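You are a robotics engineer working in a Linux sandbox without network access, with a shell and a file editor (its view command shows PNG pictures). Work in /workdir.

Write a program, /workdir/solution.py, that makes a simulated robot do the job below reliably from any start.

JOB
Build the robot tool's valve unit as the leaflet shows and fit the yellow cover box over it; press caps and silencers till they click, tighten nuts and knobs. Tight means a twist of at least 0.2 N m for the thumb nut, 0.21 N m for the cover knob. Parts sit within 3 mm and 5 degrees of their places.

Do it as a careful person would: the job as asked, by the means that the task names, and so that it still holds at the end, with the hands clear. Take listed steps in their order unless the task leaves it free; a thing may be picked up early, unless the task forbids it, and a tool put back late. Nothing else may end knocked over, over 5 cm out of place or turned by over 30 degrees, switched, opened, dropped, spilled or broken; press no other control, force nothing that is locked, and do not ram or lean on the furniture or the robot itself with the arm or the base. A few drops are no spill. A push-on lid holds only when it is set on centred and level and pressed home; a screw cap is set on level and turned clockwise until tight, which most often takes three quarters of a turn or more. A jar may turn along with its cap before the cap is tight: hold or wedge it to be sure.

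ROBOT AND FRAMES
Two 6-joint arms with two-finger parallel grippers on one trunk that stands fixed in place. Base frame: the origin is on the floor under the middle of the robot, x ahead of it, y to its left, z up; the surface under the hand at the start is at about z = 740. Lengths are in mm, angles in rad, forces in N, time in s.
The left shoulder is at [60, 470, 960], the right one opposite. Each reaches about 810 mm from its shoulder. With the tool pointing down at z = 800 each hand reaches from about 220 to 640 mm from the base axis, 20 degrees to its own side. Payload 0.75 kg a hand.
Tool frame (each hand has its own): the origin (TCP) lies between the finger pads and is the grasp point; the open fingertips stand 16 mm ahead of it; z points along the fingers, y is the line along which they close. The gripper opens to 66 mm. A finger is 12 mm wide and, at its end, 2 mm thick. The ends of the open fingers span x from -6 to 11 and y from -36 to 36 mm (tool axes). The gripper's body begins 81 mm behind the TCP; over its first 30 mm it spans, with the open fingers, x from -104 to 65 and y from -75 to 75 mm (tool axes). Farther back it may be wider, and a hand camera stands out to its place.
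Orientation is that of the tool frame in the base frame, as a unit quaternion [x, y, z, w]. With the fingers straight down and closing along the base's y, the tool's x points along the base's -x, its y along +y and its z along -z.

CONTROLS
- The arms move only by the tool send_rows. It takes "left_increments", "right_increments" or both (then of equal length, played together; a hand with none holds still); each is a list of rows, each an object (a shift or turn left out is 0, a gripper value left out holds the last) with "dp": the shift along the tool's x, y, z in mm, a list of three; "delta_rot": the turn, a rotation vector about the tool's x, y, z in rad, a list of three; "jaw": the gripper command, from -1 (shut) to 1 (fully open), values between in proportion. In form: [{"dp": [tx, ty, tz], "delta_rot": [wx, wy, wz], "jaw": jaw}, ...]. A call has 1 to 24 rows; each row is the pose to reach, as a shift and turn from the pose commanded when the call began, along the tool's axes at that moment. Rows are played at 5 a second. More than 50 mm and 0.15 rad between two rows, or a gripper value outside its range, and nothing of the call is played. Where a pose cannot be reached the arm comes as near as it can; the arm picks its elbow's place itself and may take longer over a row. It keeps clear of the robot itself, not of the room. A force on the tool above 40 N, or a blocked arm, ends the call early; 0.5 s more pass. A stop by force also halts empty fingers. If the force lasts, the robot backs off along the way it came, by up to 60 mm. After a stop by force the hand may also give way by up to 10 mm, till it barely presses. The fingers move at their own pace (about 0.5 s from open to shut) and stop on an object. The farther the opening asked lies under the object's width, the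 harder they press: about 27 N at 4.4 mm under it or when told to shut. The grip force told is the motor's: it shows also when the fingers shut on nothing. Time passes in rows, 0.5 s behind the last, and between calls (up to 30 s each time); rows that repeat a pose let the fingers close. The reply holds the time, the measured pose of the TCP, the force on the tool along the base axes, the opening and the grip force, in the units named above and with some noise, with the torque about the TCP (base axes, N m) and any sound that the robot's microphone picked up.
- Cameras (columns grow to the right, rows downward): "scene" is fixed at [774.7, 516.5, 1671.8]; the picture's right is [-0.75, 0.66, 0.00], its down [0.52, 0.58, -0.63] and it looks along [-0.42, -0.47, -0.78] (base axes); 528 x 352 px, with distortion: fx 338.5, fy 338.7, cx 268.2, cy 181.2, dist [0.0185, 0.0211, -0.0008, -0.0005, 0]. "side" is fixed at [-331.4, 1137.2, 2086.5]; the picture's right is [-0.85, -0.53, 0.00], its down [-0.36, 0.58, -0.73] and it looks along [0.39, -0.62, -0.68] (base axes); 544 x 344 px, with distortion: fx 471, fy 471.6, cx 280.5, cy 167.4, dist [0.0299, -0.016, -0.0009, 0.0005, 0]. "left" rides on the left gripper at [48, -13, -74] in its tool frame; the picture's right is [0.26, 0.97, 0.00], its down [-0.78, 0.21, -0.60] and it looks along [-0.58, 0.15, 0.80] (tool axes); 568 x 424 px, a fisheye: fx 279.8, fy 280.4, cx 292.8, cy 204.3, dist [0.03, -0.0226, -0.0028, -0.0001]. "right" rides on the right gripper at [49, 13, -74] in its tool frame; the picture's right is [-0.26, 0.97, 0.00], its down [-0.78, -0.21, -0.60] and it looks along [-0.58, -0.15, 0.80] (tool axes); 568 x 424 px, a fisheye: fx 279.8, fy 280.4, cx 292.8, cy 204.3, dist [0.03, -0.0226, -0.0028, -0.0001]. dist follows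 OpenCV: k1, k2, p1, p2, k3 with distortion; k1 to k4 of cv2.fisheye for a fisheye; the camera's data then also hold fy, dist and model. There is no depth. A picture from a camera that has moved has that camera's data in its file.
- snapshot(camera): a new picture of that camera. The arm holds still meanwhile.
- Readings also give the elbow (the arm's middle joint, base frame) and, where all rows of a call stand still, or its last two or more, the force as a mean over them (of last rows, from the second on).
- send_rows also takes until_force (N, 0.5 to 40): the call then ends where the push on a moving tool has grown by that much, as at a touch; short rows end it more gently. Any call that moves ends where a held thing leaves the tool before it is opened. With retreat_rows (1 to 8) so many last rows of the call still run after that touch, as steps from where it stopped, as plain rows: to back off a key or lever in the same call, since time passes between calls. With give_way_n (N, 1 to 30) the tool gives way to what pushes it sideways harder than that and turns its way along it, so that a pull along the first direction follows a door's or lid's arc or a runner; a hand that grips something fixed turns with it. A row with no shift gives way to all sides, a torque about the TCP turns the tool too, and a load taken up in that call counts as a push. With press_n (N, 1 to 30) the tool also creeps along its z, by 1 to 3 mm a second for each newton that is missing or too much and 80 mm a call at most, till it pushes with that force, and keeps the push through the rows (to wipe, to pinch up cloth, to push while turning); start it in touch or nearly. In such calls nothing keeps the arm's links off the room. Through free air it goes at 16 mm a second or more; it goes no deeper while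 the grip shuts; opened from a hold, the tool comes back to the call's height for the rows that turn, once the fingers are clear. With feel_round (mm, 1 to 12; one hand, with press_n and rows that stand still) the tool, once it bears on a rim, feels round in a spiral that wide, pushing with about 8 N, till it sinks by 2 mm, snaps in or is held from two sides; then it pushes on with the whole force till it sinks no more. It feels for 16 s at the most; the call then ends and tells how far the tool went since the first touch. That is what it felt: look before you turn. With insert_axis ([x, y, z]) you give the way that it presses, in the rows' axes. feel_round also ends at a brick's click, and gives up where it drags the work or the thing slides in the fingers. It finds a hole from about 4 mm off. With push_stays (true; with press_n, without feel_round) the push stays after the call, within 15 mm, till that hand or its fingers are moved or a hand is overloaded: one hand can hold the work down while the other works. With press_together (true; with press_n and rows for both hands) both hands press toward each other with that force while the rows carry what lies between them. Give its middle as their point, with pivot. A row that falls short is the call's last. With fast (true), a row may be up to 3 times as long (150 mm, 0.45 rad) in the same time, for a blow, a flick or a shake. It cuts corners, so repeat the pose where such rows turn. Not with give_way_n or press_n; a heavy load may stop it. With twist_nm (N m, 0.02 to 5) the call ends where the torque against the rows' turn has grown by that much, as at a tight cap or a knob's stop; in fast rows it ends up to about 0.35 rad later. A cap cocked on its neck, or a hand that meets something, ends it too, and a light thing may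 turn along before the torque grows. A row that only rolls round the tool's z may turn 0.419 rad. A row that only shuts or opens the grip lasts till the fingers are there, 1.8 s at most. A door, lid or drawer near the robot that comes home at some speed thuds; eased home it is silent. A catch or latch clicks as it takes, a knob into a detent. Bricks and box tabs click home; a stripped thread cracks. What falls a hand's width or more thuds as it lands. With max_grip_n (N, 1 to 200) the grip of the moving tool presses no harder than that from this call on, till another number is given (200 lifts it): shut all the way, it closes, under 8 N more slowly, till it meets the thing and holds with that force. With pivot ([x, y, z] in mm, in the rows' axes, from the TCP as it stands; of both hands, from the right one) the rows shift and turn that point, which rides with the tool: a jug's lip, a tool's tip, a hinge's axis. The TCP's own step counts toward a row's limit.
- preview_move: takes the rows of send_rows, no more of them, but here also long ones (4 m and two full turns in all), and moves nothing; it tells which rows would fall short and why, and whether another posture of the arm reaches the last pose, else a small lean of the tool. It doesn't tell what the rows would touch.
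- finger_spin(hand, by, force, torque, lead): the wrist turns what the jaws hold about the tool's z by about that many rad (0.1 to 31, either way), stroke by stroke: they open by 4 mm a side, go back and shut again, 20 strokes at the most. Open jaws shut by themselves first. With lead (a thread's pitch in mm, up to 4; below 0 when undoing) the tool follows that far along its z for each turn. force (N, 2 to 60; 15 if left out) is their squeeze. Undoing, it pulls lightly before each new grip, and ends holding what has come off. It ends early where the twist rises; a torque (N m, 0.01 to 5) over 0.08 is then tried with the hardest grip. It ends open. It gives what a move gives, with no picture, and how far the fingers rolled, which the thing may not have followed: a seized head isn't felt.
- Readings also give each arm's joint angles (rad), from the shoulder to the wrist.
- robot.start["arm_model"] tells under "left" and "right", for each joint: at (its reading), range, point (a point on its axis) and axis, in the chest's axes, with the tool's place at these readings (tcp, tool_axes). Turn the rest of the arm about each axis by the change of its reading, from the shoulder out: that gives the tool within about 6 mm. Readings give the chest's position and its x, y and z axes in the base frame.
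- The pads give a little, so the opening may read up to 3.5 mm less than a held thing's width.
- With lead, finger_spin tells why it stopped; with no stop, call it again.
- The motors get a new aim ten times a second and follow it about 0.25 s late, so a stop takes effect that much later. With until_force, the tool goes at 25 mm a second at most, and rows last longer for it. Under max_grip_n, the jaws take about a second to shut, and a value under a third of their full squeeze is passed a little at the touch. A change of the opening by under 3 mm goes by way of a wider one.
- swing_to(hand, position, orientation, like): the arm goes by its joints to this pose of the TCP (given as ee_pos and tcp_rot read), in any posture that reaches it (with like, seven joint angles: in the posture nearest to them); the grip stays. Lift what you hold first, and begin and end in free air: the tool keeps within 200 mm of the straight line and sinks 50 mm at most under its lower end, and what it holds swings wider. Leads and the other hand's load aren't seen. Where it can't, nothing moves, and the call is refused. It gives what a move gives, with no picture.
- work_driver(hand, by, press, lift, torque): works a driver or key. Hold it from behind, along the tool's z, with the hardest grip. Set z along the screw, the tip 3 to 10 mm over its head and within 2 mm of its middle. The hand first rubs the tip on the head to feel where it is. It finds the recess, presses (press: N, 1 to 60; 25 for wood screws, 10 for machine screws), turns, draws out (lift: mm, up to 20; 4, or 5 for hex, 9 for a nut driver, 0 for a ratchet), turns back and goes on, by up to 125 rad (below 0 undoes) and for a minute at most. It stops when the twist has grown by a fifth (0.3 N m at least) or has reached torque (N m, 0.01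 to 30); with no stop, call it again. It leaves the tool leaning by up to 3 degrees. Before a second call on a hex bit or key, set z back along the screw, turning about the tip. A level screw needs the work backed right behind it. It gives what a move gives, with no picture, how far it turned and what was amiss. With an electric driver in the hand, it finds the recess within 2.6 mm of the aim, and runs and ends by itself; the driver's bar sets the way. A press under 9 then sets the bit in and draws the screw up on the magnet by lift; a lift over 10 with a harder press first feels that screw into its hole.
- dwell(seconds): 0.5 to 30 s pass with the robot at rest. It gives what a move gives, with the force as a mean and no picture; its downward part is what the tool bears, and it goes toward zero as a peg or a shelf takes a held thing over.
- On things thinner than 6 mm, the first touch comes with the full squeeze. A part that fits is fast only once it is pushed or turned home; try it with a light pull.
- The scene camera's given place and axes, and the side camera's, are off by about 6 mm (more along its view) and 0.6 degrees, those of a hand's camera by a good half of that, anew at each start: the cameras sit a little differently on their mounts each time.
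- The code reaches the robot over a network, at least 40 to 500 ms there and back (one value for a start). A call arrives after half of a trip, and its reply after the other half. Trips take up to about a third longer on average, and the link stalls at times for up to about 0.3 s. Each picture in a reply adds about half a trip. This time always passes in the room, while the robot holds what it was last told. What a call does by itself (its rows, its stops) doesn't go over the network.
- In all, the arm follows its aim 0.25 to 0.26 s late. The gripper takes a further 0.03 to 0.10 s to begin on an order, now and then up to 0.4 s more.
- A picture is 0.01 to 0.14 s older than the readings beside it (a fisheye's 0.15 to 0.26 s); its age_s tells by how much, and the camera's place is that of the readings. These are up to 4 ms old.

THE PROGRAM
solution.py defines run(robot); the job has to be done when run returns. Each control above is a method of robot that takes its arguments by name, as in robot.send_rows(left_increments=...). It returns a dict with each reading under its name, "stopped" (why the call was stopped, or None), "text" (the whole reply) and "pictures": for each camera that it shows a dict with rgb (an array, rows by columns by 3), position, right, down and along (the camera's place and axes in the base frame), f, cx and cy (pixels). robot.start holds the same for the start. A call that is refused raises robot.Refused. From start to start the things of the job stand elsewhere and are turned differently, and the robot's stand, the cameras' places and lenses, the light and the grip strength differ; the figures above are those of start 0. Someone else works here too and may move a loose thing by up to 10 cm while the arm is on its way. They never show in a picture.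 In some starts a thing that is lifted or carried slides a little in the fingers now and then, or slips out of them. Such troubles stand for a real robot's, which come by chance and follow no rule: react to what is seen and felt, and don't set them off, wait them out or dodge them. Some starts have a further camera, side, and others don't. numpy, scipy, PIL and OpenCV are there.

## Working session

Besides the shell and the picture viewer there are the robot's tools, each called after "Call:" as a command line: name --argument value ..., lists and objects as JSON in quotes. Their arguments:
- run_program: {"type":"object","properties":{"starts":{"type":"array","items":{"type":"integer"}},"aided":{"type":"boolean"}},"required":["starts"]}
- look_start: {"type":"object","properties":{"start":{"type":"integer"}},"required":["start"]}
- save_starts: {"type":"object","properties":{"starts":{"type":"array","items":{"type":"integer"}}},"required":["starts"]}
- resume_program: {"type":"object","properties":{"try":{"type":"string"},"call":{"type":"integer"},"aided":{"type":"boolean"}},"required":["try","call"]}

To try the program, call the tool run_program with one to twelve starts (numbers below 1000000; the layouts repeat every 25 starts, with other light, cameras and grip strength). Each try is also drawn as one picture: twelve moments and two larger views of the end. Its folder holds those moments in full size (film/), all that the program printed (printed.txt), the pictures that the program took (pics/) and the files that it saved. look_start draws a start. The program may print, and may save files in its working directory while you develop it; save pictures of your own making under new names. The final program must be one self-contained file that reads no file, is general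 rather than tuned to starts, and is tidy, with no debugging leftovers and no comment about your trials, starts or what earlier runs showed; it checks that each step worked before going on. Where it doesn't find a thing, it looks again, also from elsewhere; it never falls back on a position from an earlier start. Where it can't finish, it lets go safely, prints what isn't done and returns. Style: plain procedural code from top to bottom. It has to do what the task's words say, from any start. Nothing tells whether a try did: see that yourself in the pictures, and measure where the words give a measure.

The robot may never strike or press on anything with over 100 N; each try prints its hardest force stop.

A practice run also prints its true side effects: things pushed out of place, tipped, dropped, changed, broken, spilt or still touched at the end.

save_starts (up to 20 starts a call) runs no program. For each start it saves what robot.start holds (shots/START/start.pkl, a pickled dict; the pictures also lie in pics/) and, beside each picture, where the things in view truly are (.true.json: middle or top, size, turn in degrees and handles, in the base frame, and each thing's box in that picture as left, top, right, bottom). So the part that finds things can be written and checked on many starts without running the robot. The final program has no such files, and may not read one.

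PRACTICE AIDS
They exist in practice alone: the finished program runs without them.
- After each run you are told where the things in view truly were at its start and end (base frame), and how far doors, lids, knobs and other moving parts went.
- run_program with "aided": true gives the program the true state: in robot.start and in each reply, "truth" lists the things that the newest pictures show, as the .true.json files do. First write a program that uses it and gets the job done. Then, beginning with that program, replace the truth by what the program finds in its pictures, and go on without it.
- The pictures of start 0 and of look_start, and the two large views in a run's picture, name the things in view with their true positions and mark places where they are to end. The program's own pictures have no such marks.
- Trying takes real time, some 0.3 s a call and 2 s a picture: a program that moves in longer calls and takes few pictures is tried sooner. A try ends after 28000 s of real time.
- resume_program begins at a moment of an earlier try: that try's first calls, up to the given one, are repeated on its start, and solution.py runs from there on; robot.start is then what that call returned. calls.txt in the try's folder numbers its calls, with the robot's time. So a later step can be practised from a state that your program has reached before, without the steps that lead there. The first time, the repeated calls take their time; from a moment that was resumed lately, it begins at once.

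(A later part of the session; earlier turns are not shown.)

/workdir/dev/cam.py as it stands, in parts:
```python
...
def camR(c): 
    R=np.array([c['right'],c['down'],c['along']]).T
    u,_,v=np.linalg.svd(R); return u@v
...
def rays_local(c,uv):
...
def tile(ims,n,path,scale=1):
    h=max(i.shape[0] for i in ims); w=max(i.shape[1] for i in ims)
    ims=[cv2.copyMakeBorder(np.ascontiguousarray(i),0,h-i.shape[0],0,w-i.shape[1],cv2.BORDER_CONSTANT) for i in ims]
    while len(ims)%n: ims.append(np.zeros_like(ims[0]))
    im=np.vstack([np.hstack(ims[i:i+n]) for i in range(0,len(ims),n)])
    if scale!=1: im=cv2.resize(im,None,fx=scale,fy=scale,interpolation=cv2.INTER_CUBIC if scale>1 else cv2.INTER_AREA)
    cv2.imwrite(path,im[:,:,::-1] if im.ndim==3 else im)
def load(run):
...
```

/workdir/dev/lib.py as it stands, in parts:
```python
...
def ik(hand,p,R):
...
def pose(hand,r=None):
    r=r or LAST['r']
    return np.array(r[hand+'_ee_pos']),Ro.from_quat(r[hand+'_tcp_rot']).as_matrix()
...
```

View /workdir/tmp/a.png

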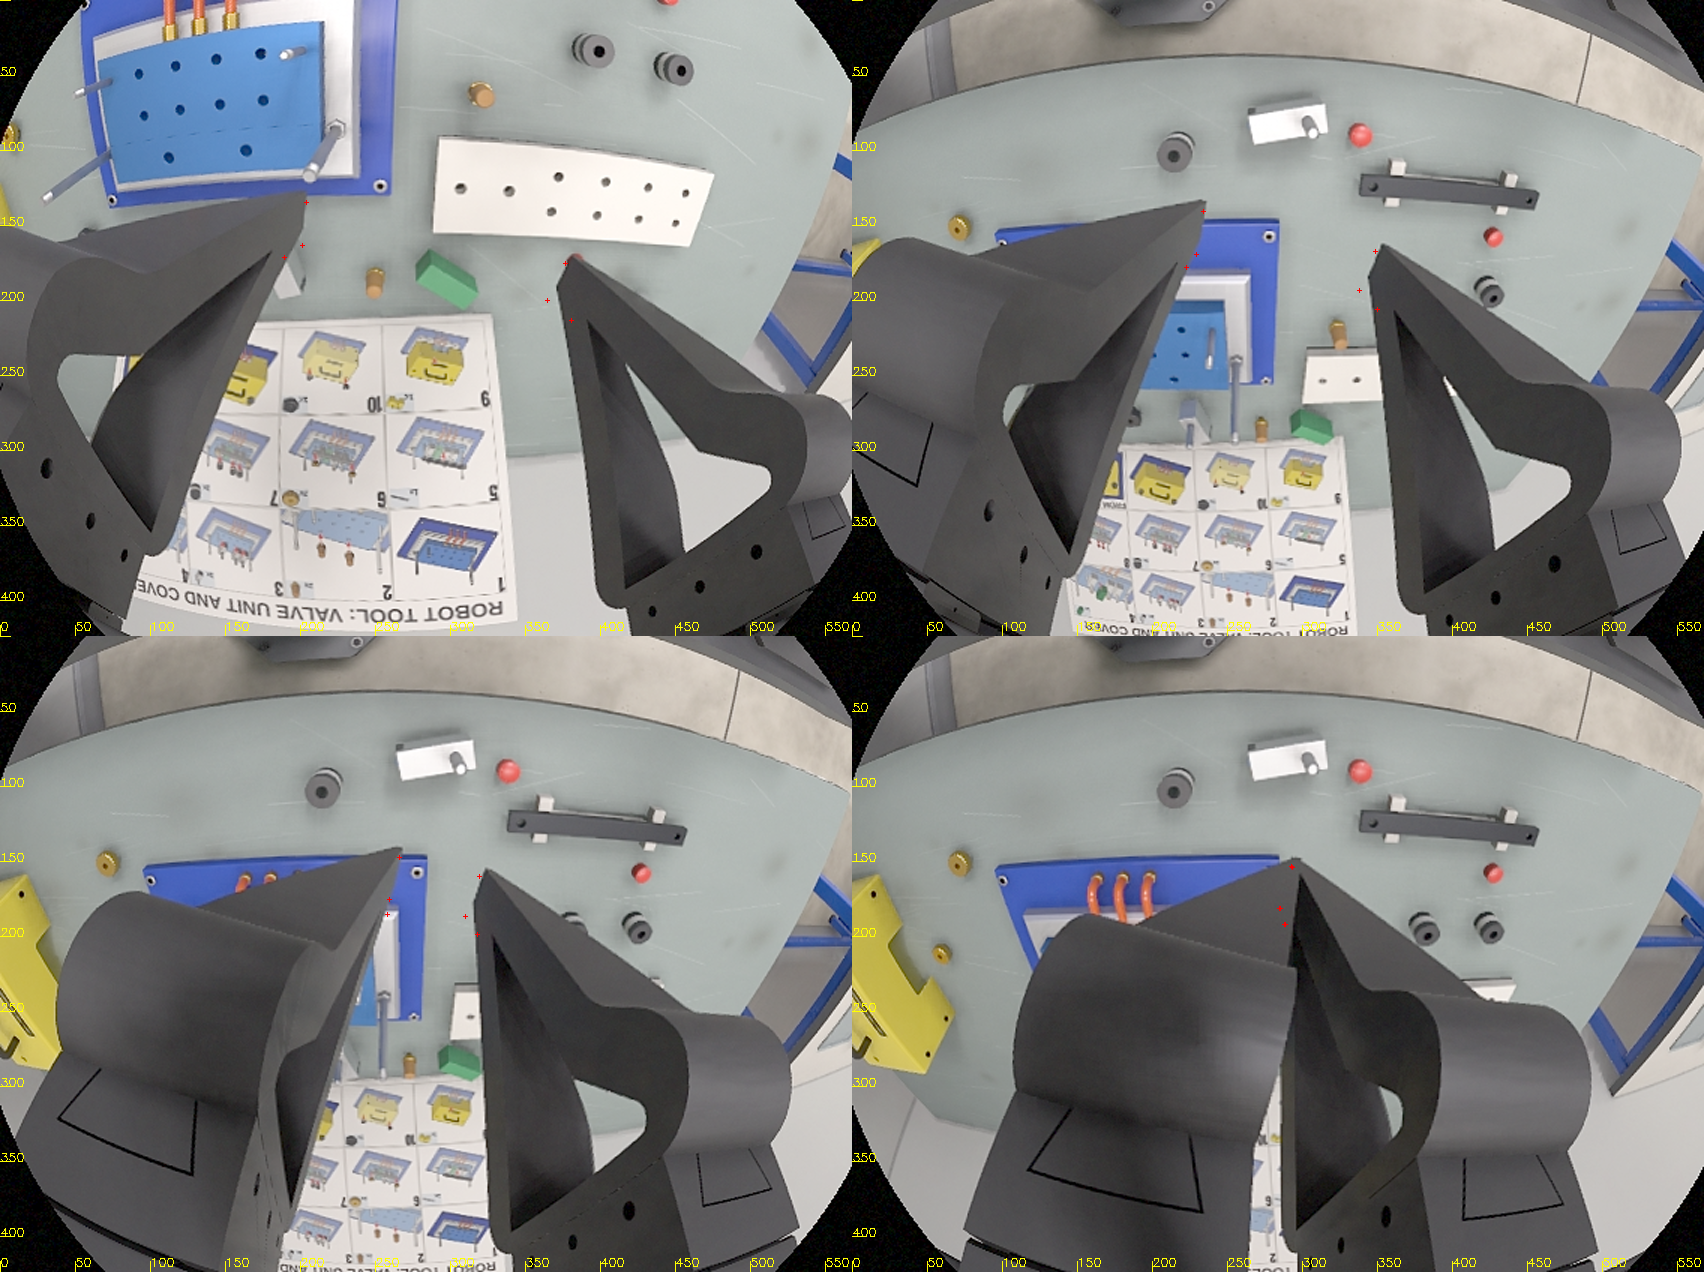

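```bash
cd /workdir; cat > dev/t4.py <<'E'
import sys; sys.path.insert(0,'/workdir/dev')
from lib import *
np.set_printoptions(precision=1,suppress=True,linewidth=170)
for run in ('006_start13','006_start7'):
  L=pickle.load(open(f'runs/{run}/log.pkl','rb'))
  prev={}
  for l in L:
    if l[0]!='go' or l[1]!='left': continue
    h=l[1]; qc=ik(h,*l[2]); q=ik(h,*pose(h,l[3]))
    if h in prev: print(np.sign((qc-prev[h]).round(2)).astype(int),(qc-q)*1000,q.round(1),np.round(l[2][0]-l[3][h+'_ee_pos'],1))
    prev[h]=qc
E
python3 dev/t4.py
```

```text
[-1  1 -1  0  1 -1] [ -4.7  -0.3   4.4   7.9 -10.3  -3.7] [ 0.   0.2  1.5 -0.   1.4  0. ] [ 1.  -0.4 -1.2]
[-1  1 -1  0  1 -1] [  0.5 -14.4  15.6   4.8  -8.   -3.2] [-0.5  0.5  1.1 -0.   1.6 -0.3] [-1.3  2.   2.4]
[-1 -1  1  0 -1 -1] [  3.7 -22.7   5.9  -1.    1.3   4.2] [-0.9 -0.1  1.9  0.   1.4 -0.7] [-0.9  2.7  5.6]
[0 0 0 0 0 0] [  3.7 -22.2   5.6  -1.    1.    4.2] [-0.9 -0.1  1.9  0.   1.4 -0.7] [-0.8  2.6  5.5]
[0 0 0 0 0 0] [  3.8 -21.7   5.4  -1.    0.7   4.3] [-0.9 -0.1  1.9  0.   1.4 -0.7] [-0.7  2.5  5.4]
[0 0 0 0 0 0] [  3.8 -21.3   4.6  -1.    1.1   4.3] [-0.9 -0.1  1.9  0.   1.4 -0.7] [-0.6  2.4  5.5]
[0 0 0 0 0 0] [  4.6 -19.7   2.9  -2.5   2.6   5.4] [-0.9 -0.1  1.9  0.   1.3 -0.7] [-0.5  2.2  5.5]
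[ 1  1 -1 -1  1  1] [ -1.3   4.9 -11.5  -1.4   1.4   2.9] [-0.3  0.6  1.  -0.4  1.7  1.8] [ 1.6 -1.4  0.9]
[-1 -1  1  1 -1 -1] [ -2.8 -12.2   0.   -0.6   2.9  -2.1] [-0.8 -0.1  1.9 -0.   1.   0. ] [-1.7 -0.1  4.6]
[-1  1 -1  1  1 -1] [ 4.5  4.3 -3.4 -3.7 -2.5  2.7] [-0.9  0.4  1.3  0.1  1.3 -0.7] [ 2.   0.1 -1.1]
[ 0  1 -1  1  1 -1] [ 4.9  3.4 -9.4  1.7 -3.7 -2.9] [-0.9  0.7  0.9  0.2  1.5 -1. ] [3.8 0.1 1.3]
[ 1 -1  1 -1  1  1] [ -1.8 -24.1   8.3   1.4  -2.    3.7] [-0.6  0.5  1.3  0.1  1.5  0.9] [-1.7  0.4  8.9]
[ 1 -1  1 -1 -1  1] [ -6.  -15.5  -2.2  -0.1   6.1  -1.8] [-0.2  0.3  1.4 -0.5  1.4  1.7] [-2.5 -2.3  7.6]
[-1  1 -1  1  1  1] [-11.7   3.   -8.1   7.5  -4.4  -2.2] [-0.2  0.4  1.3 -0.4  1.5  1.8] [ 1.  -4.3  0.3]
[-1 -1 -1  1  1 -1] [-1.2  3.8 -1.9 -2.2 -1.6 -1.2] [-0.7  0.3  1.1 -0.   1.6  0.2] [ 0.2 -1.4 -1.1]
[ 1 -1  1  1 -1 -1] [  0.7 -14.6  10.7   6.8   1.5  -3.6] [-0.3 -0.3  1.9 -0.   1.5 -0.3] [-3.4  2.5  0.9]
[-1  1 -1  0  1 -1] [-2.8 -5.1 10.  -4.1 -6.7 -0.2] [0.  0.2 1.5 0.  1.4 0. ] [-1.2 -2.  -0.8]
[-1  1 -1  0  1 -1] [  0.2  15.4 -22.2 -13.8   3.6  -5.5] [-0.5  0.5  1.1  0.   1.6 -0.3] [ 2.7 -4.3 -0.9]
[-1 -1  1  0 -1 -1] [  0.4 -22.3   3.9 -15.5  -0.4   2.1] [-0.9 -0.1  1.9  0.   1.4 -0.7] [-3.4 -0.4  6. ]
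[0 0 0 0 0 0] [  0.4 -20.7   1.4 -15.6   3.3   2.2] [-0.9 -0.1  1.9  0.   1.3 -0.7] [-3.4 -0.4  6.2]
[0 0 0 0 0 0] [  0.3 -19.9   0.9 -15.6   3.    2.1] [-0.9 -0.1  1.9  0.   1.3 -0.7] [-3.3 -0.6  6.1]
[0 0 0 0 0 0] [  0.5 -20.2   0.9 -15.6   3.3   2.3] [-0.9 -0.1  1.9  0.   1.3 -0.7] [-3.3 -0.5  6.2]
[0 0 0 0 0 0] [  1.4 -18.7  -0.5 -15.5   0.4   3.2] [-0.9 -0.1  1.9  0.   1.4 -0.7] [-2.4 -1.1  6.1]
[-1  1 -1  1 -1  1] [  4.4   3.4 -21.3 -17.6  -7.9  12. ] [-1.4  0.1  1.8  0.3  0.8 -0.7] [ 0.8 -6.9  6. ]
[-1  1 -1  0  1 -1] [  1.1  -6.  -22.2 -22.2   4.2  -2.6] [-1.5  0.7  0.9  0.3  1.3 -1. ] [-3.  -3.7  9.5]
[ 1 -1  1 -1 -1  1] [  7.2  -0.2 -10.  -21.4   4.2  11.8] [-0.9  0.5  1.3 -0.4  1.1  1. ] [ 1.8 -1.5  5. ]
[-1  1 -1  1  1 -1] [  4.   -9.   -8.8 -11.5  -4.2  -3.4] [-1.4  0.5  1.1  0.2  1.3 -0.7] [ 0.4 -1.9  7.8]
[ 1  0  1 -1 -1  1] [  1.2  -8.1 -10.  -26.9   1.2  11.1] [-1.2  0.5  1.2  0.1  1.  -0.2] [-2.9 -3.3  7.8]
[ 1  1 -1 -1  1  1] [  0.4  -1.3 -24.6 -18.6  17.2   2.5] [-0.9  0.6  1.1 -0.3  1.1  0.8] [-1.3 -4.   9.5]
[-1  1 -1  1  1 -1] [  4.3   1.5 -39.5 -11.7  11.2   3. ] [-1.5  0.8  0.8  0.4  1.5 -1.3] [ 0.6 -4.2 10.5]
[ 1 -1  1 -1  1  1] [  5.6  -6.4  -8.  -22.   -1.7   7.5] [-1.1  0.6  0.8  0.   1.6 -0.1] [-0.7 -1.5  6.1]
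[ 1 -1  1 -1 -1 -1] [ 8.2 -0.5 -9.3 -8.8 11.5 10.7] [-0.3 -0.3  1.9  0.   1.5 -0.3] [-0.2  0.6  2.9]
```

```bash
cd /workdir; cat > dev/t5.py <<'E'
import sys; sys.path.insert(0,'/workdir/dev')
from cam import *
np.set_printoptions(precision=2,suppress=True,linewidth=170)
for run in ('005_start0','006_start3','006_start13'):
  out=[]
  for c in load(run):
    v,u=np.mgrid[0:424:4,0:568:4]
    d=rays_local(c,np.stack([u,v],-1))@camR(c).T
    P=c['position']+d*((740-c['position'][2])/d[...,2])[...,None]
    im=c['rgb'][::4,::4].astype(float)
    m=(d[...,2]<0)&(P[...,0]>190)&(P[...,0]<800)&(abs(P[...,1])<600)&(im[...,1]>65)&(im[...,1]<245)
    r=im[...,0]/(im[...,1]+1); b=im[...,2]/(im[...,1]+1)
    m&=(abs(r-.95)<.2)&(abs(b-.92)<.15)
    out.append(f"{c['hand'][0]}{m.sum()//100}:{np.median(im[m][:,1]):.0f},{np.median(r[m]):.2f},{np.median(b[m]):.2f}")
  print(' '.join(out))
E
python3 dev/t5.py
python3 - <<'E'
import sys; sys.path.insert(0,'/workdir/dev')
from cam import *
C=load('005_start0')
def crop(i,x,y,r=60):
    im=C[i]['rgb'][::-1,::-1]; im=cv2.copyMakeBorder(im,r,r,r,r,cv2.BORDER_CONSTANT)
    return cv2.resize(im[y:y+2*r,x:x+2*r],(400,400),interpolation=cv2.INTER_CUBIC)
tile([crop(6,160,275),crop(6,258,296,45),crop(8,259,290,45),crop(8,465,300),crop(13,266,280,35),crop(15,265,265),crop(15,485,290,45),crop(15,80,215,45),crop(23,292,282,45),crop(24,303,275,45),crop(26,310,282,40),crop(11,150,295,50),crop(5,250,205,65),crop(1,252,280,75),crop(12,365,130,50),crop(13,415,80,50)],4,'tmp/a.png')
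E
```

```text
l80:175,0.90,0.95 l67:210,0.90,0.95 l67:170,0.90,0.94 l70:163,0.90,0.94 l70:169,0.90,0.94 l75:193,0.90,0.95 l59:194,0.90,0.95 l80:194,0.90,0.95 l68:177,0.90,0.95 l75:175,0.90,0.95 l62:155,0.90,0.95 l58:165,0.90,0.95 l66:186,0.91,0.95 l50:183,0.90,0.95 l53:158,0.90,0.93 l35:209,0.90,0.94 l10:204,0.90,0.94 l24:183,0.90,0.94 l15:182,0.90,0.94 r19:118,0.90,0.93 r25:117,0.90,0.93 r19:172,0.99,0.94 r27:136,0.92,0.93 r81:115,0.91,0.93 r69:107,0.90,0.93 r76:119,0.91,0.93 r69:123,0.91,0.93 r45:135,0.92,0.93 r51:137,0.92,0.94 r44:148,0.92,0.94 r43:135,0.92,0.94 r37:148,0.92,0.94 r33:148,0.92,0.94 r40:138,0.92,0.93 r39:134,0.91,0.93 r34:146,0.92,0.94 r16:142,0.91,0.93 r17:136,0.91,0.93 r22:149,0.92,0.93
l44:146,1.06,0.86 l43:156,1.06,0.86 l53:148,1.06,0.86 l57:130,1.06,0.85 l51:140,1.06,0.85 l47:138,1.06,0.85 l46:128,1.05,0.85 l57:138,1.06,0.85 l35:135,1.06,0.85 l44:134,1.05,0.85 l44:134,1.06,0.85 l47:137,1.06,0.85 l43:139,1.06,0.85 l44:136,1.05,0.85 l49:127,1.05,0.85 l41:142,1.05,0.86 r39:131,0.97,0.89 r33:129,0.97,0.90 r38:142,0.97,0.89 r49:136,0.98,0.89 r39:157,0.98,0.91 r37:161,0.98,0.91 r32:162,0.98,0.91 r41:162,0.98,0.91 r35:157,0.98,0.91 r39:157,0.98,0.91 r53:155,0.98,0.91 r40:155,0.98,0.91
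l44:121,0.94,0.95 l40:142,0.94,0.95 l44:142,0.94,0.95 l55:121,0.93,0.96 l53:127,0.93,0.96 l50:121,0.93,0.96 l50:115,0.93,0.96 l55:124,0.93,0.96 l38:116,0.93,0.96 l44:112,0.93,0.95 l40:130,0.93,0.95 l42:123,0.93,0.95 l55:132,0.94,0.95 l30:123,0.93,0.96 l40:126,0.93,0.96 l43:116,0.93,0.95 r42:116,0.92,0.95 r26:118,0.92,0.95 r34:120,0.92,0.95 r54:128,0.93,0.95 r36:140,0.93,0.95 r41:145,0.93,0.95 r47:142,0.93,0.95 r42:150,0.92,0.95 r40:147,0.93,0.95 r41:135,0.93,0.95 r38:136,0.92,0.95 r47:148,0.93,0.95
```

View /workdir/tmp/a.png

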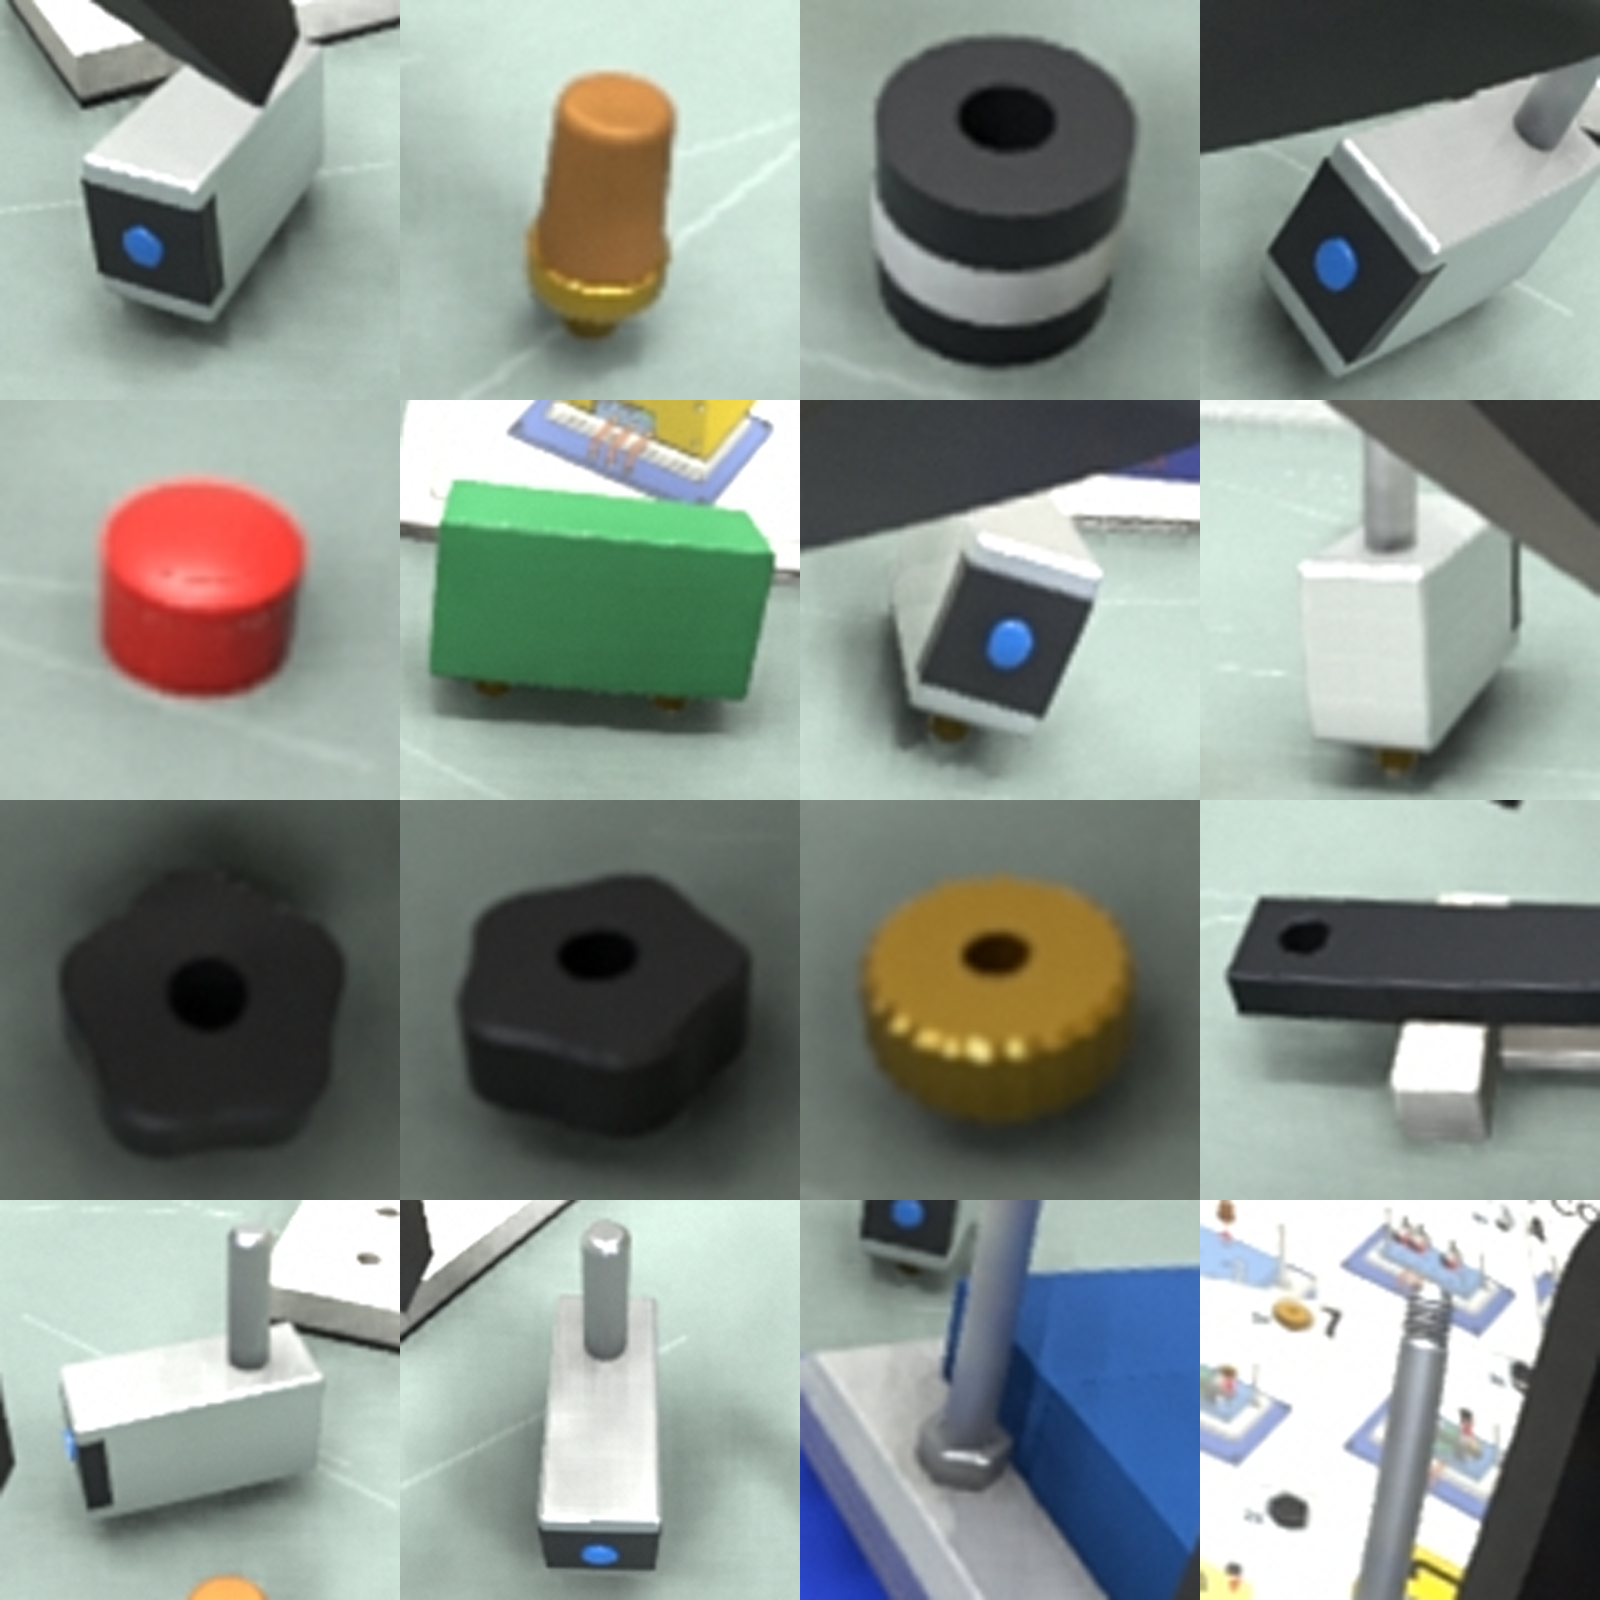

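```bash
cd /workdir; mkdir -p src; cat > src/a_head.py <<'E'
"""Builds the valve unit as the leaflet shows it and fits the cover over it.

Every part is modelled as a few convex solids. The hand cameras find parts, the
fixture and the part in the hand by fitting these models to the pictures, so each
move is made relative to what is seen. Lengths are in mm, angles in rad.
"""
import itertools

import cv2
import numpy as np
from scipy.optimize import least_squares
from scipy.spatial import ConvexHull
from scipy.spatial.transform import Rotation

cv2.setNumThreads(1)

TABLE_Z = 740.0
DEG = np.pi / 180
X, Y, Z = np.eye(3)


# ------------------------------------------------------------------ poses (4 x 4 matrices)

def pose(place=(0, 0, 0), turn=(0, 0, 0)):
    """A pose from a position and a rotation vector or matrix."""
    turn = np.asarray(turn, float)
    frame = np.eye(4)
    frame[:3, :3] = turn if turn.ndim == 2 else cv2.Rodrigues(turn)[0]
    frame[:3, 3] = place
    return frame


def spin(axis, angle):
    return pose(turn=axis * angle)


def inverse(frame):
    return pose(-frame[:3, 3] @ frame[:3, :3], frame[:3, :3].T)


def carry(frame, points):
    return np.asarray(points, float) @ frame[:3, :3].T + frame[:3, 3]


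def turn_of(frame):
    return Rotation.from_matrix(frame[:3, :3]).as_rotvec()


def shifted(frame, shift):
    return pose(frame[:3, 3] + shift, frame[:3, :3])


def turned(frame, turn, pivot):
    """The pose after a turn (rotation vector) about a point."""
    return pose(pivot, turn) @ pose(-np.asarray(pivot, float)) @ frame


def length(vector):
    return float(np.linalg.norm(vector))


def unit(vectors):
    return vectors / (np.linalg.norm(vectors, axis=-1, keepdims=True) + 1e-12)


def wrap(angle):
    return (angle + np.pi) % (2 * np.pi) - np.pi


def angle_between(one, other):
    return float(np.arccos(np.clip(unit(one) @ unit(other), -1, 1)))

E
cat > src/b_solids.py <<'E'

# ------------------------------------------------------------------ models of the things

TABLE, BLACK, METAL, WHITE, RED, ORANGE, BRASS, GREEN, YELLOW, NAVY, BLUE, HOLE, OTHER = range(13)


def solid(corners, paint, edged=True, mark=False):
    """A convex solid with points along its edges. A mark is only painted on, as a hole is."""
    corners = np.asarray(corners, float)
    hull = ConvexHull(corners)
    _, first, face = np.unique(np.round(hull.equations, 3) + 0.0, axis=0, return_index=True, return_inverse=True)
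    planes, face = hull.equations[first], face.ravel()
    samples = []
    for one, others in enumerate(hull.neighbors):
        for opposite, other in enumerate(others):
            if face[one] < face[other]:
                a, b = np.delete(hull.simplices[one], opposite)
                count = max(1, round(length(corners[a] - corners[b]) / 2.5))
                samples += [(a, b, face[one], face[other], (k + 0.5) / count) for k in range(count)]
    samples = np.array(samples)
    ends, faces, share = samples[:, :2].astype(int), samples[:, 2:4].astype(int), samples[:, 4:]
    way = corners[ends[:, 1]] - corners[ends[:, 0]]
    middle = (corners.min(0) + corners.max(0)) / 2
    return dict(corners=corners, planes=planes, paint=paint, edged=edged, mark=mark, middle=middle,
                radius=np.linalg.norm(corners - middle, axis=1).max(), faces=faces,
                ends=ends, share=share,  # DEV
                points=corners[ends[:, 0]] + share * way, ways=unit(way),
                sharp=(planes[faces[:, 0], :3] * planes[faces[:, 1], :3]).sum(1) < 0.55)


def box(xs, ys, zs, paint, **more):
    return solid(list(itertools.product(xs, ys, zs)), paint, **more)


def lathe(profile, paint, at=(0, 0, 0), turn=(0, 0, 0), sides=20, **more):
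    """A round solid from (radius, height) pairs."""
    angles = np.arange(sides) * 2 * np.pi / sides
    grow = 2 / (1 + np.cos(np.pi / sides))
    rings = [(grow * r * np.cos(a), grow * r * np.sin(a), z) for r, z in profile for a in angles]
    return solid(carry(pose(at, turn), rings), paint, **more)


def hole(radius, at, paint=HOLE, turn=(0, 0, 0)):
    return lathe([(radius, -0.02), (radius, 0.02)], paint, at, turn, sides=12, mark=True)

E
cat > src/d_vision.py <<'E'

# ------------------------------------------------------------------ pictures

def project(view, points):
    """Pixels of points in the base frame."""
    local = (points - view["pose"][:3, 3]) @ view["pose"][:3, :3]
    k = view["dist"]
    off = np.hypot(local[..., 0], local[..., 1]) + 1e-9
    angle = np.arctan2(off, local[..., 2])
    if view["model"] == "fisheye":
        square = np.minimum(angle, 1.3) ** 2
        bent = angle * (1 + square * (k[0] + square * (k[1] + square * (k[2] + square * k[3]))))
    else:
        flat = np.tan(np.minimum(angle, 1.2))
        bent = flat * (1 + flat ** 2 * (k[0] + flat ** 2 * k[1]))
    return local[..., :2] * (bent / off)[..., None] * view["focal"] + view["centre"]


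def rays(view, pixels):
    """Unit directions in the base frame through pixels of a hand camera."""
    flat = (pixels - view["centre"]) / view["focal"]
    k = view["dist"]
    bent = np.hypot(flat[..., 0], flat[..., 1]) + 1e-9
    angle = bent
    for _ in range(4):
        square = np.minimum(angle, 1.3) ** 2
        angle = bent / (1 + square * (k[0] + square * (k[1] + square * (k[2] + square * k[3]))))
    local = np.concatenate([flat * (np.sin(angle) / bent)[..., None], np.cos(angle)[..., None]], -1)
    return local @ view["pose"][:3, :3].T


def on_level(view, pixels, z):
    """Where the rays through pixels meet a level plane."""
    way, eye = rays(view, pixels), view["pose"][:3, 3]
    return eye + way * ((z - eye[2]) / np.minimum(way[..., 2], -1e-3))[..., None]


def in_picture(view, pixels, margin=3):
    rows, columns = view["rgb"].shape[:2]
    return ((pixels > margin).all(-1) & (pixels < (columns - 1 - margin, rows - 1 - margin)).all(-1)
            & (np.linalg.norm(pixels - view["centre"], axis=-1) < 1.03 * view["focal"][0] - margin))


def colour_table():
    """The chance of each paint in every cell of a grid over brightness, redness and blueness."""
    axes = [low + step * np.arange(COLOUR_CELLS) for low, step in zip(COLOUR_LOW, COLOUR_STEP)]
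    grid = np.stack(np.meshgrid(*axes, indexing="ij"), -1).reshape(-1, 3)
    density = np.full((len(grid), OTHER + 1), 1e-4)
    density[:, OTHER] = 0.01
    for paint, weight, middle, spread in COLOURS:
        density[:, paint] += weight / np.prod(spread) * (1 + (((grid - middle) / spread) ** 2).sum(1) / 8) ** -5.5 / 12
    return (density / density.sum(1, keepdims=True)).astype(np.float32)


def colour_features(rgb, table_colour):
    """Brightness, redness and blueness, all relative to the table's colour."""
    red, green, blue = np.moveaxis(rgb / np.float32(table_colour), -1, 0)
    mean = (red + green + blue) / 3
    return np.stack([np.log(mean + 0.05), (red - green) / (mean + 0.3), (blue - green) / (mean + 0.3)], -1)


def make_view(picture, camera_pose, former_table=None):
    """A picture with its lens, its pose, and the colour cell of every pixel."""
    view = dict(rgb=cv2.GaussianBlur(picture["rgb"].astype(np.float32), (0, 0), 0.6), pose=camera_pose,
                model=picture["model"], dist=picture["dist"], focal=np.array([picture["f"], picture["fy"]]),
                centre=np.array([picture["cx"], picture["cy"]]))
    pixels = np.mgrid[0:view["rgb"].shape[1]:5, 0:view["rgb"].shape[0]:5].reshape(2, -1).T
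    colours = view["rgb"][pixels[:, 1], pixels[:, 0]] + 1
    tint = colours[:, [0, 2]] / colours[:, 1:2]
    usable = on_table(on_level(view, pixels, TABLE_Z)) & (colours[:, 1] > 62) & (colours[:, 1] < 245)
    if former_table is None:
        usable &= (abs(tint - (0.95, 0.92)) < 0.25).all(1)
        former_table = np.median(colours[usable], 0)
    usable &= (abs(tint - former_table[[0, 2]] / former_table[1]) < 0.035).all(1)
    view["table"] = np.median(colours[usable], 0) if usable.sum() > 200 else former_table
    cell = np.clip(np.round((colour_features(view["rgb"], view["table"]) - COLOUR_LOW) / COLOUR_STEP),
                   0, COLOUR_CELLS - 1).astype(np.int32)
    view["cell"] = (cell[..., 0] * COLOUR_CELLS + cell[..., 1]) * COLOUR_CELLS + cell[..., 2]
    return view


def on_table(points):
    return (points[..., 0] > 180) & (points[..., 0] < 830) & (abs(points[..., 1]) < 680)


def cells_at(view, pixels):
    rows, columns = view["cell"].shape
    whole = np.round(pixels).astype(int)
    return view["cell"][np.clip(whole[..., 1], 0, rows - 1), np.clip(whole[..., 0], 0, columns - 1)]


def trace(view, scene, pixels):
    """What the pixels show of a scene, a list of (model, pose): depth, paint and index in the scene."""
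    way, eye = rays(view, pixels), view["pose"][:3, 3]
    depth = np.full(len(way), np.inf)
    paint = np.where(on_table(on_level(view, pixels, TABLE_Z)), TABLE, OTHER)
    owner = np.full(len(way), -1)
    for index, (model, frame) in enumerate(scene):
        own_way, own_eye = way @ frame[:3, :3], (eye - frame[:3, 3]) @ frame[:3, :3]
        for piece in model:
            to_middle = piece["middle"] - own_eye
            clear = to_middle @ to_middle - piece["radius"] ** 2
            near = np.nonzero(own_way @ to_middle > (np.sqrt(clear) if clear > 0 else -np.inf))[0]
            if len(near):
                slope = own_way[near] @ piece["planes"][:, :3].T + 1e-12
                reach = -(piece["planes"][:, :3] @ own_eye + piece["planes"][:, 3]) / slope
                enter = np.where(slope < 0, reach, -np.inf).max(1)
                hit = (enter < np.where(slope > 0, reach, np.inf).min(1)) & (enter > 0) & (enter < depth[near])
                depth[near[hit]], paint[near[hit]], owner[near[hit]] = enter[hit], piece["paint"], index
    return depth, paint, owner


def outline(view, model, frame, around, spacing=3.0):
    """The model's edges that the picture should show, with the paints on their two sides."""
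    eye = view["pose"][:3, 3]
    own_eye = (eye - frame[:3, 3]) @ frame[:3, :3]
    points, ways = [np.zeros((0, 3))], [np.zeros((0, 3))]
    tags = [np.zeros((0, 2), int)]  # DEV
    for piece in model:
        if piece["edged"]:
            front = (piece["planes"][:, :3] @ own_eye + piece["planes"][:, 3] > 0)[piece["faces"]]
            shown = (front[:, 0] != front[:, 1]) | (front.all(1) & piece["sharp"])
            points.append(piece["points"][shown])
            ways.append(piece["ways"][shown])
            tags.append(np.c_[np.full(shown.sum(), [id(p) for p in model].index(id(piece))), np.nonzero(shown)[0]])  # DEV
    points, ways = np.concatenate(points), np.concatenate(ways)
    pixels = project(view, carry(frame, points))
    along = project(view, carry(frame, points + 0.2 * ways)) - pixels
    normals = unit(along)[:, ::-1] * (1, -1)
    steep = np.linalg.norm(along, axis=1) * np.linalg.norm(points - own_eye, axis=1) < 0.04 * view["focal"][0]
    keep = np.nonzero(in_picture(view, pixels) & ~steep)[0]
    keep = keep[np.unique(np.floor(pixels[keep] / spacing) @ (1, 1000), return_index=True)[1]]
    points, pixels, normals = points[keep], pixels[keep], normals[keep]
    sides = np.concatenate([pixels - 1.3 * normals, pixels + 1.3 * normals])
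    depth, paint, owner = (each.reshape(2, -1) for each in trace(view, [(model, frame)] + around, sides))
    distance = np.linalg.norm(points - own_eye, axis=1)
    seen = (depth.min(0) > 0.975 * distance - 1) & ((owner == 0) & (depth < 1.025 * distance + 1)).any(0)
    crease = (paint[0] == paint[1]) & (abs(np.minimum(depth[0], 1e4) - np.minimum(depth[1], 1e4)) < 0.05 * distance)
    return dict(points=points[seen], normals=normals[seen], paints=paint.T[seen], crease=crease[seen],
                tags=np.concatenate(tags)[keep][seen],  # DEV
                )


def match_edges(view, edges, frame, reach):
    """For each edge point the likeliest step in the picture along its normal, and how clear that is."""
    pixels = project(view, carry(frame, edges["points"]))
    offsets = np.arange(-reach - 2.5, reach + 2.6, 0.5)
    line = pixels[:, None] + offsets[:, None] * edges["normals"][:, None]
    beside = edges["normals"][:, None, ::-1] * (1, -1)
    profile = sum(cv2.remap(view["rgb"], (line + k * beside).astype(np.float32), None, cv2.INTER_LINEAR)
                  for k in (-1, 0, 1)) / 3
    step = np.linalg.norm(profile[:, 2:] - profile[:, :-2], axis=2)[:, 3:-3]
    cells = cells_at(view, line)
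    before = LIKENESS[cells[:, :-8], edges["paints"][:, :1]]
    after = LIKENESS[cells[:, 8:], edges["paints"][:, 1:]]
    contrast = step / (profile[:, 4:-4].mean(2) + 40)
    merit = (contrast / (contrast + 0.08) * (0.15 + before) * (0.15 + after))[:, 1:-1]
    peak = (step[:, 1:-1] >= step[:, :-2]) & (step[:, 1:-1] > step[:, 2:]) & (contrast[:, 1:-1] > 0.02)
    best = np.argmax(merit * peak * np.exp(-0.7 * (offsets[5:-5] / reach) ** 2), 1)
    each = np.arange(len(best))
    low, top, high = (step[each, best + k] for k in range(3))
    offset = offsets[5:-5][best] + 0.25 * np.clip((high - low) / np.maximum(2 * top - low - high, 1e-6), -1, 1)
    return pixels + offset[:, None] * edges["normals"], np.minimum((merit * peak)[each, best] / 0.5, 1)


def leeway(frame, shift, turn):
    """How far a fit may stray: along and about the axes of a frame."""
    return dict(frame=frame, spread=np.concatenate([np.broadcast_to(shift, 3), np.broadcast_to(turn, 3)]))


def fit(view, model, frame, around, prior, reaches=(7, 3.5, 2), expected=None):
    """Moves a model's pose till its edges lie on those of the picture.

    Returns the pose, the share of the edges that were found, their number, and the pose's uncertainty.
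    """
    axes, spread = prior["frame"], prior["spread"]
    base = inverse(axes) @ (frame if expected is None else expected)
    start = inverse(axes) @ frame @ inverse(base)
    state = np.concatenate([start[:3, 3], turn_of(start)])
    nudges = np.diag([0.05] * 3 + [5e-4] * 3)
    result = dict(pose=frame, share=0.0, count=0, doubt=spread)
    for reach in reaches:
        edges = outline(view, model, frame, around)
        if len(edges["points"]) < 6:
            return dict(result, share=0.0, count=0)
        target, clear = match_edges(view, edges, frame, reach)
        trust = clear * np.where(edges["crease"], 0.4, 1.0)
        for scale in np.geomspace(reach / 2, max(reach / 6, 0.5), 4):
            frames = np.array([axes @ pose(s[:3], s[3:]) @ base for s in np.vstack([state, state + nudges])])
            points = edges["points"] @ frames[:, :3, :3].transpose(0, 2, 1) + frames[:, None, :3, 3]
            miss = ((project(view, points) - target) * edges["normals"]).sum(-1)
            slope = (miss[1:] - miss[0]) / np.diag(nudges)[:, None]
            weight = trust / (1 + (miss[0] / scale) ** 2) ** 2 / (2.5 * scale) ** 2
            normal = (slope * weight) @ slope.T + np.diag(spread ** -2.0)
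            state = state - np.linalg.solve(normal, slope @ (weight * miss[0]) + state / spread ** 2)
        frame = axes @ pose(state[:3], state[3:]) @ base
        found = np.minimum(2 * clear, 1) * (abs(miss[0]) < 1.2)
        worth = np.where(edges["crease"], 0.3, 1.0)
        result = dict(pose=frame, share=float(found @ worth / worth.sum()), count=int(found.sum()),
                      doubt=np.sqrt(np.diag(np.linalg.inv(normal))), strayed=length(state / spread))
        result.update(edges=edges, target=target, weight=weight, miss=miss[0], clear=clear)  # DEV
    return result


def best_shift(view, model, frame, around, reach):
    """The shift in the picture, up to reach pixels, at which the model's edges meet the right paints."""
    edges = outline(view, model, frame, around, spacing=4.0)
    use = np.nonzero(edges["paints"][:, 0] != edges["paints"][:, 1])[0]
    use = use[::1 + len(use) // 300]
    if len(use) < 6:
        return np.zeros(2), 0.0
    pixels, normals = project(view, carry(frame, edges["points"][use])), edges["normals"][use]
    best, score = np.zeros(2), 0.0
    for step, span in ((3, reach), (1, 3)):
        shifts = best + np.mgrid[-span:span + 1:step, -span:span + 1:step].reshape(2, -1).T
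        gap = normals * (1 + 0.6 * step)
        scores = (LIKENESS[cells_at(view, pixels - gap + shifts[:, None]), edges["paints"][use, 0]]
                  * LIKENESS[cells_at(view, pixels + gap + shifts[:, None]), edges["paints"][use, 1]]).mean(1)
        scores *= 1 - 0.1 * (shifts ** 2).sum(1) / reach ** 2
        best, score = shifts[np.argmax(scores)], float(scores.max())
    return best, score

E
cat > src/c_colours.py <<'E'

# Colours relative to the table's: paint, weight, middle and spread of (brightness, redness, blueness).
COLOURS = [
    (TABLE, 0.8, (0.0, 0.0, 0.0), (0.2, 0.015, 0.015)),
    (TABLE, 0.2, (-0.4, 0.0, 0.0), (0.2, 0.02, 0.02)),
    (BLACK, 1.0, (-1.1, 0.05, 0.05), (0.35, 0.04, 0.04)),
    (METAL, 1.0, (0.1, 0.06, 0.05), (0.35, 0.035, 0.035)),
    (WHITE, 1.0, (0.5, 0.08, 0.03), (0.15, 0.035, 0.035)),
    (RED, 1.0, (-0.2, 1.0, 0.05), (0.25, 0.25, 0.06)),
    (ORANGE, 1.0, (-0.1, 0.5, -0.25), (0.3, 0.1, 0.07)),
    (BRASS, 1.0, (-0.2, 0.3, -0.45), (0.4, 0.1, 0.12)),
    (GREEN, 1.0, (-0.4, -0.4, -0.3), (0.3, 0.12, 0.1)),
    (YELLOW, 1.0, (0.1, 0.2, -0.75), (0.3, 0.08, 0.15)),
    (NAVY, 1.0, (-0.4, -0.05, 0.8), (0.3, 0.08, 0.25)),
    (BLUE, 1.0, (0.0, -0.35, 0.5), (0.3, 0.1, 0.15)),
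    (HOLE, 1.0, (-1.3, -0.1, 0.4), (0.4, 0.1, 0.2)),
]
COLOUR_CELLS = 80
COLOUR_LOW = np.float32([-2.6, -0.75, -1.1])
COLOUR_STEP = np.float32([0.047, 0.027, 0.03])

E
cat > dev/vis.py <<'E'
import sys; sys.path.insert(0,'/workdir/dev')
for f in ('a_head','b_solids','c_colours','d_vision'): exec(compile(open(f'/workdir/src/{f}.py').read(),f'/workdir/src/{f}.py','exec'))
from cam import load,tile,camR
import pickle,time
np.set_printoptions(precision=2,suppress=True,linewidth=170)
def draw(view,model,frame,around=[],im=None,col=(255,0,255),k=2):
    if im is None: im=cv2.resize(np.clip(view['rgb'],0,255).astype(np.uint8),None,fx=k,fy=k,interpolation=cv2.INTER_CUBIC)
    e=outline(view,model,frame,around,2.0)
    for p in project(view,carry(frame,e['points'])):
        u=np.round((p+.5)*k-.5).astype(int); im[max(u[1],0):u[1]+1+(k>2),max(u[0],0):u[0]+1+(k>2)]=col
    return im
def readpose(r,h): return pose(r[h+'_ee_pos'],Rotation.from_quat(r[h+'_tcp_rot']).as_matrix())
E
```

```text
(no output)
```

```bash
cd /workdir; cat > dev/t6.py <<'E'
exec(open('/workdir/dev/vis.py').read())
B=load('006_start13')
cs=[B[k] for k in (2,4,5,6)]
F={'A':(1,[(575,254),(531,244),(486,233),(447,222)]),'B':(1,[(557,286),(516,278),(474,265),None]),'D':(1,[(722,390),(663,388),(603,369),(505,352)]),'C':(1,[(598,600),(550,607),(491,607),(432,609)]),
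's1':(1,[(756,552),(703,563),(628,574),(534,581)]),'kn_out':(1,[None,(829,450),(791,434),(738,429)]),'j_in':(1,[(790,505),(748,508),(662,521),(564,520)]),'j_out':(1,[None,(812,502),(785,510),(726,516)]),
'kn_in':(1,[(806,440),(759,440),(688,450),(588,450)]),'win':(1,[(588,320),(543,310),(494,300),None]),
'mD':(-1,[(160,268),(235,292),(335,312),(444,333)]),'m_j_out':(-1,[None,None,(57,422),(175,457)]),'m_j_in':(-1,[None,(130,425),(258,479),(425,505)]),'m_kout':(-1,[None,(55,238),(135,257),(235,278)]),'mC':(-1,[(165,550),(225,570),(298,590),None]),'mtip':(-1,[(300,192),(349,200),(397,212),(440,222)]),
'rect':(-1,[None,(80,422),(196,465),(338,497)])}
for n,(s,pts) in F.items():
    A=np.zeros((3,3));b=np.zeros(3);L=[]
    for c,u in zip(cs,pts):
        if u is None: continue
        T=inverse(readpose(c['read'],'left'))@pose(c['position'],camR(c))
        v=dict(pose=T,dist=c['dist'],focal=np.array([c['f'],c['fy']]),centre=np.array([c['cx'],c['cy']]))
        d=rays(v,(np.array(u)+.5)/1.5-.5); o=T[:3,3]-s*c['read']['left_width']/2*Y
        M=np.eye(3)-np.outer(d,d);A+=M;b+=M@o;L.append((M,o))
    p=np.linalg.solve(A,b); print(n,p,[round(length(M@(p-o)),1) for M,o in L])
E
python3 dev/t6.py
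```

```text
A [ 9.32  0.59 14.59] [0.5, 0.2, 0.3, 0.1]
B [-1.37  0.81 16.1 ] [0.2, 0.5, 0.3]
D [ 21.99   3.43 -42.29] [0.6, 0.8, 1.4, 0.7]
C [-24.23   6.89 -57.02] [0.7, 0.5, 0.4, 0.7]
s1 [ 14.25   6.65 -63.51] [0.3, 0.2, 0.3, 0.3]
kn_out [ 29.93  20.33 -57.43] [1.3, 0.5, 0.7]
j_in [ 22.94   5.21 -61.42] [0.6, 0.8, 0.2, 0.1]
j_out [ 21.24  26.59 -61.08] [0.7, 1.1, 0.4]
kn_in [ 27.61   6.01 -56.57] [1.0, 0.7, 0.7, 1.1]
win [ 1.66  3.28 -1.35] [0.2, 0.1, 0.2]
mD [ 21.65  -4.36 -40.54] [0.9, 0.6, 1.0, 0.7]
m_j_out [ 25.62 -21.81 -63.16] [0.3, 0.3]
m_j_in [ 23.88  -6.02 -61.31] [0.8, 0.9, 0.4]
m_kout [ 28.19 -23.43 -47.29] [0.1, 0.2, 0.1]
mC [-20.07  -5.69 -57.95] [0.3, 0.3, 0.3]
mtip [ 9.91 -0.88 12.57] [0.1, 0.4, 0.1, 0.1]
rect [ 21.77 -11.58 -60.9 ] [0.2, 0.4, 0.2]
```

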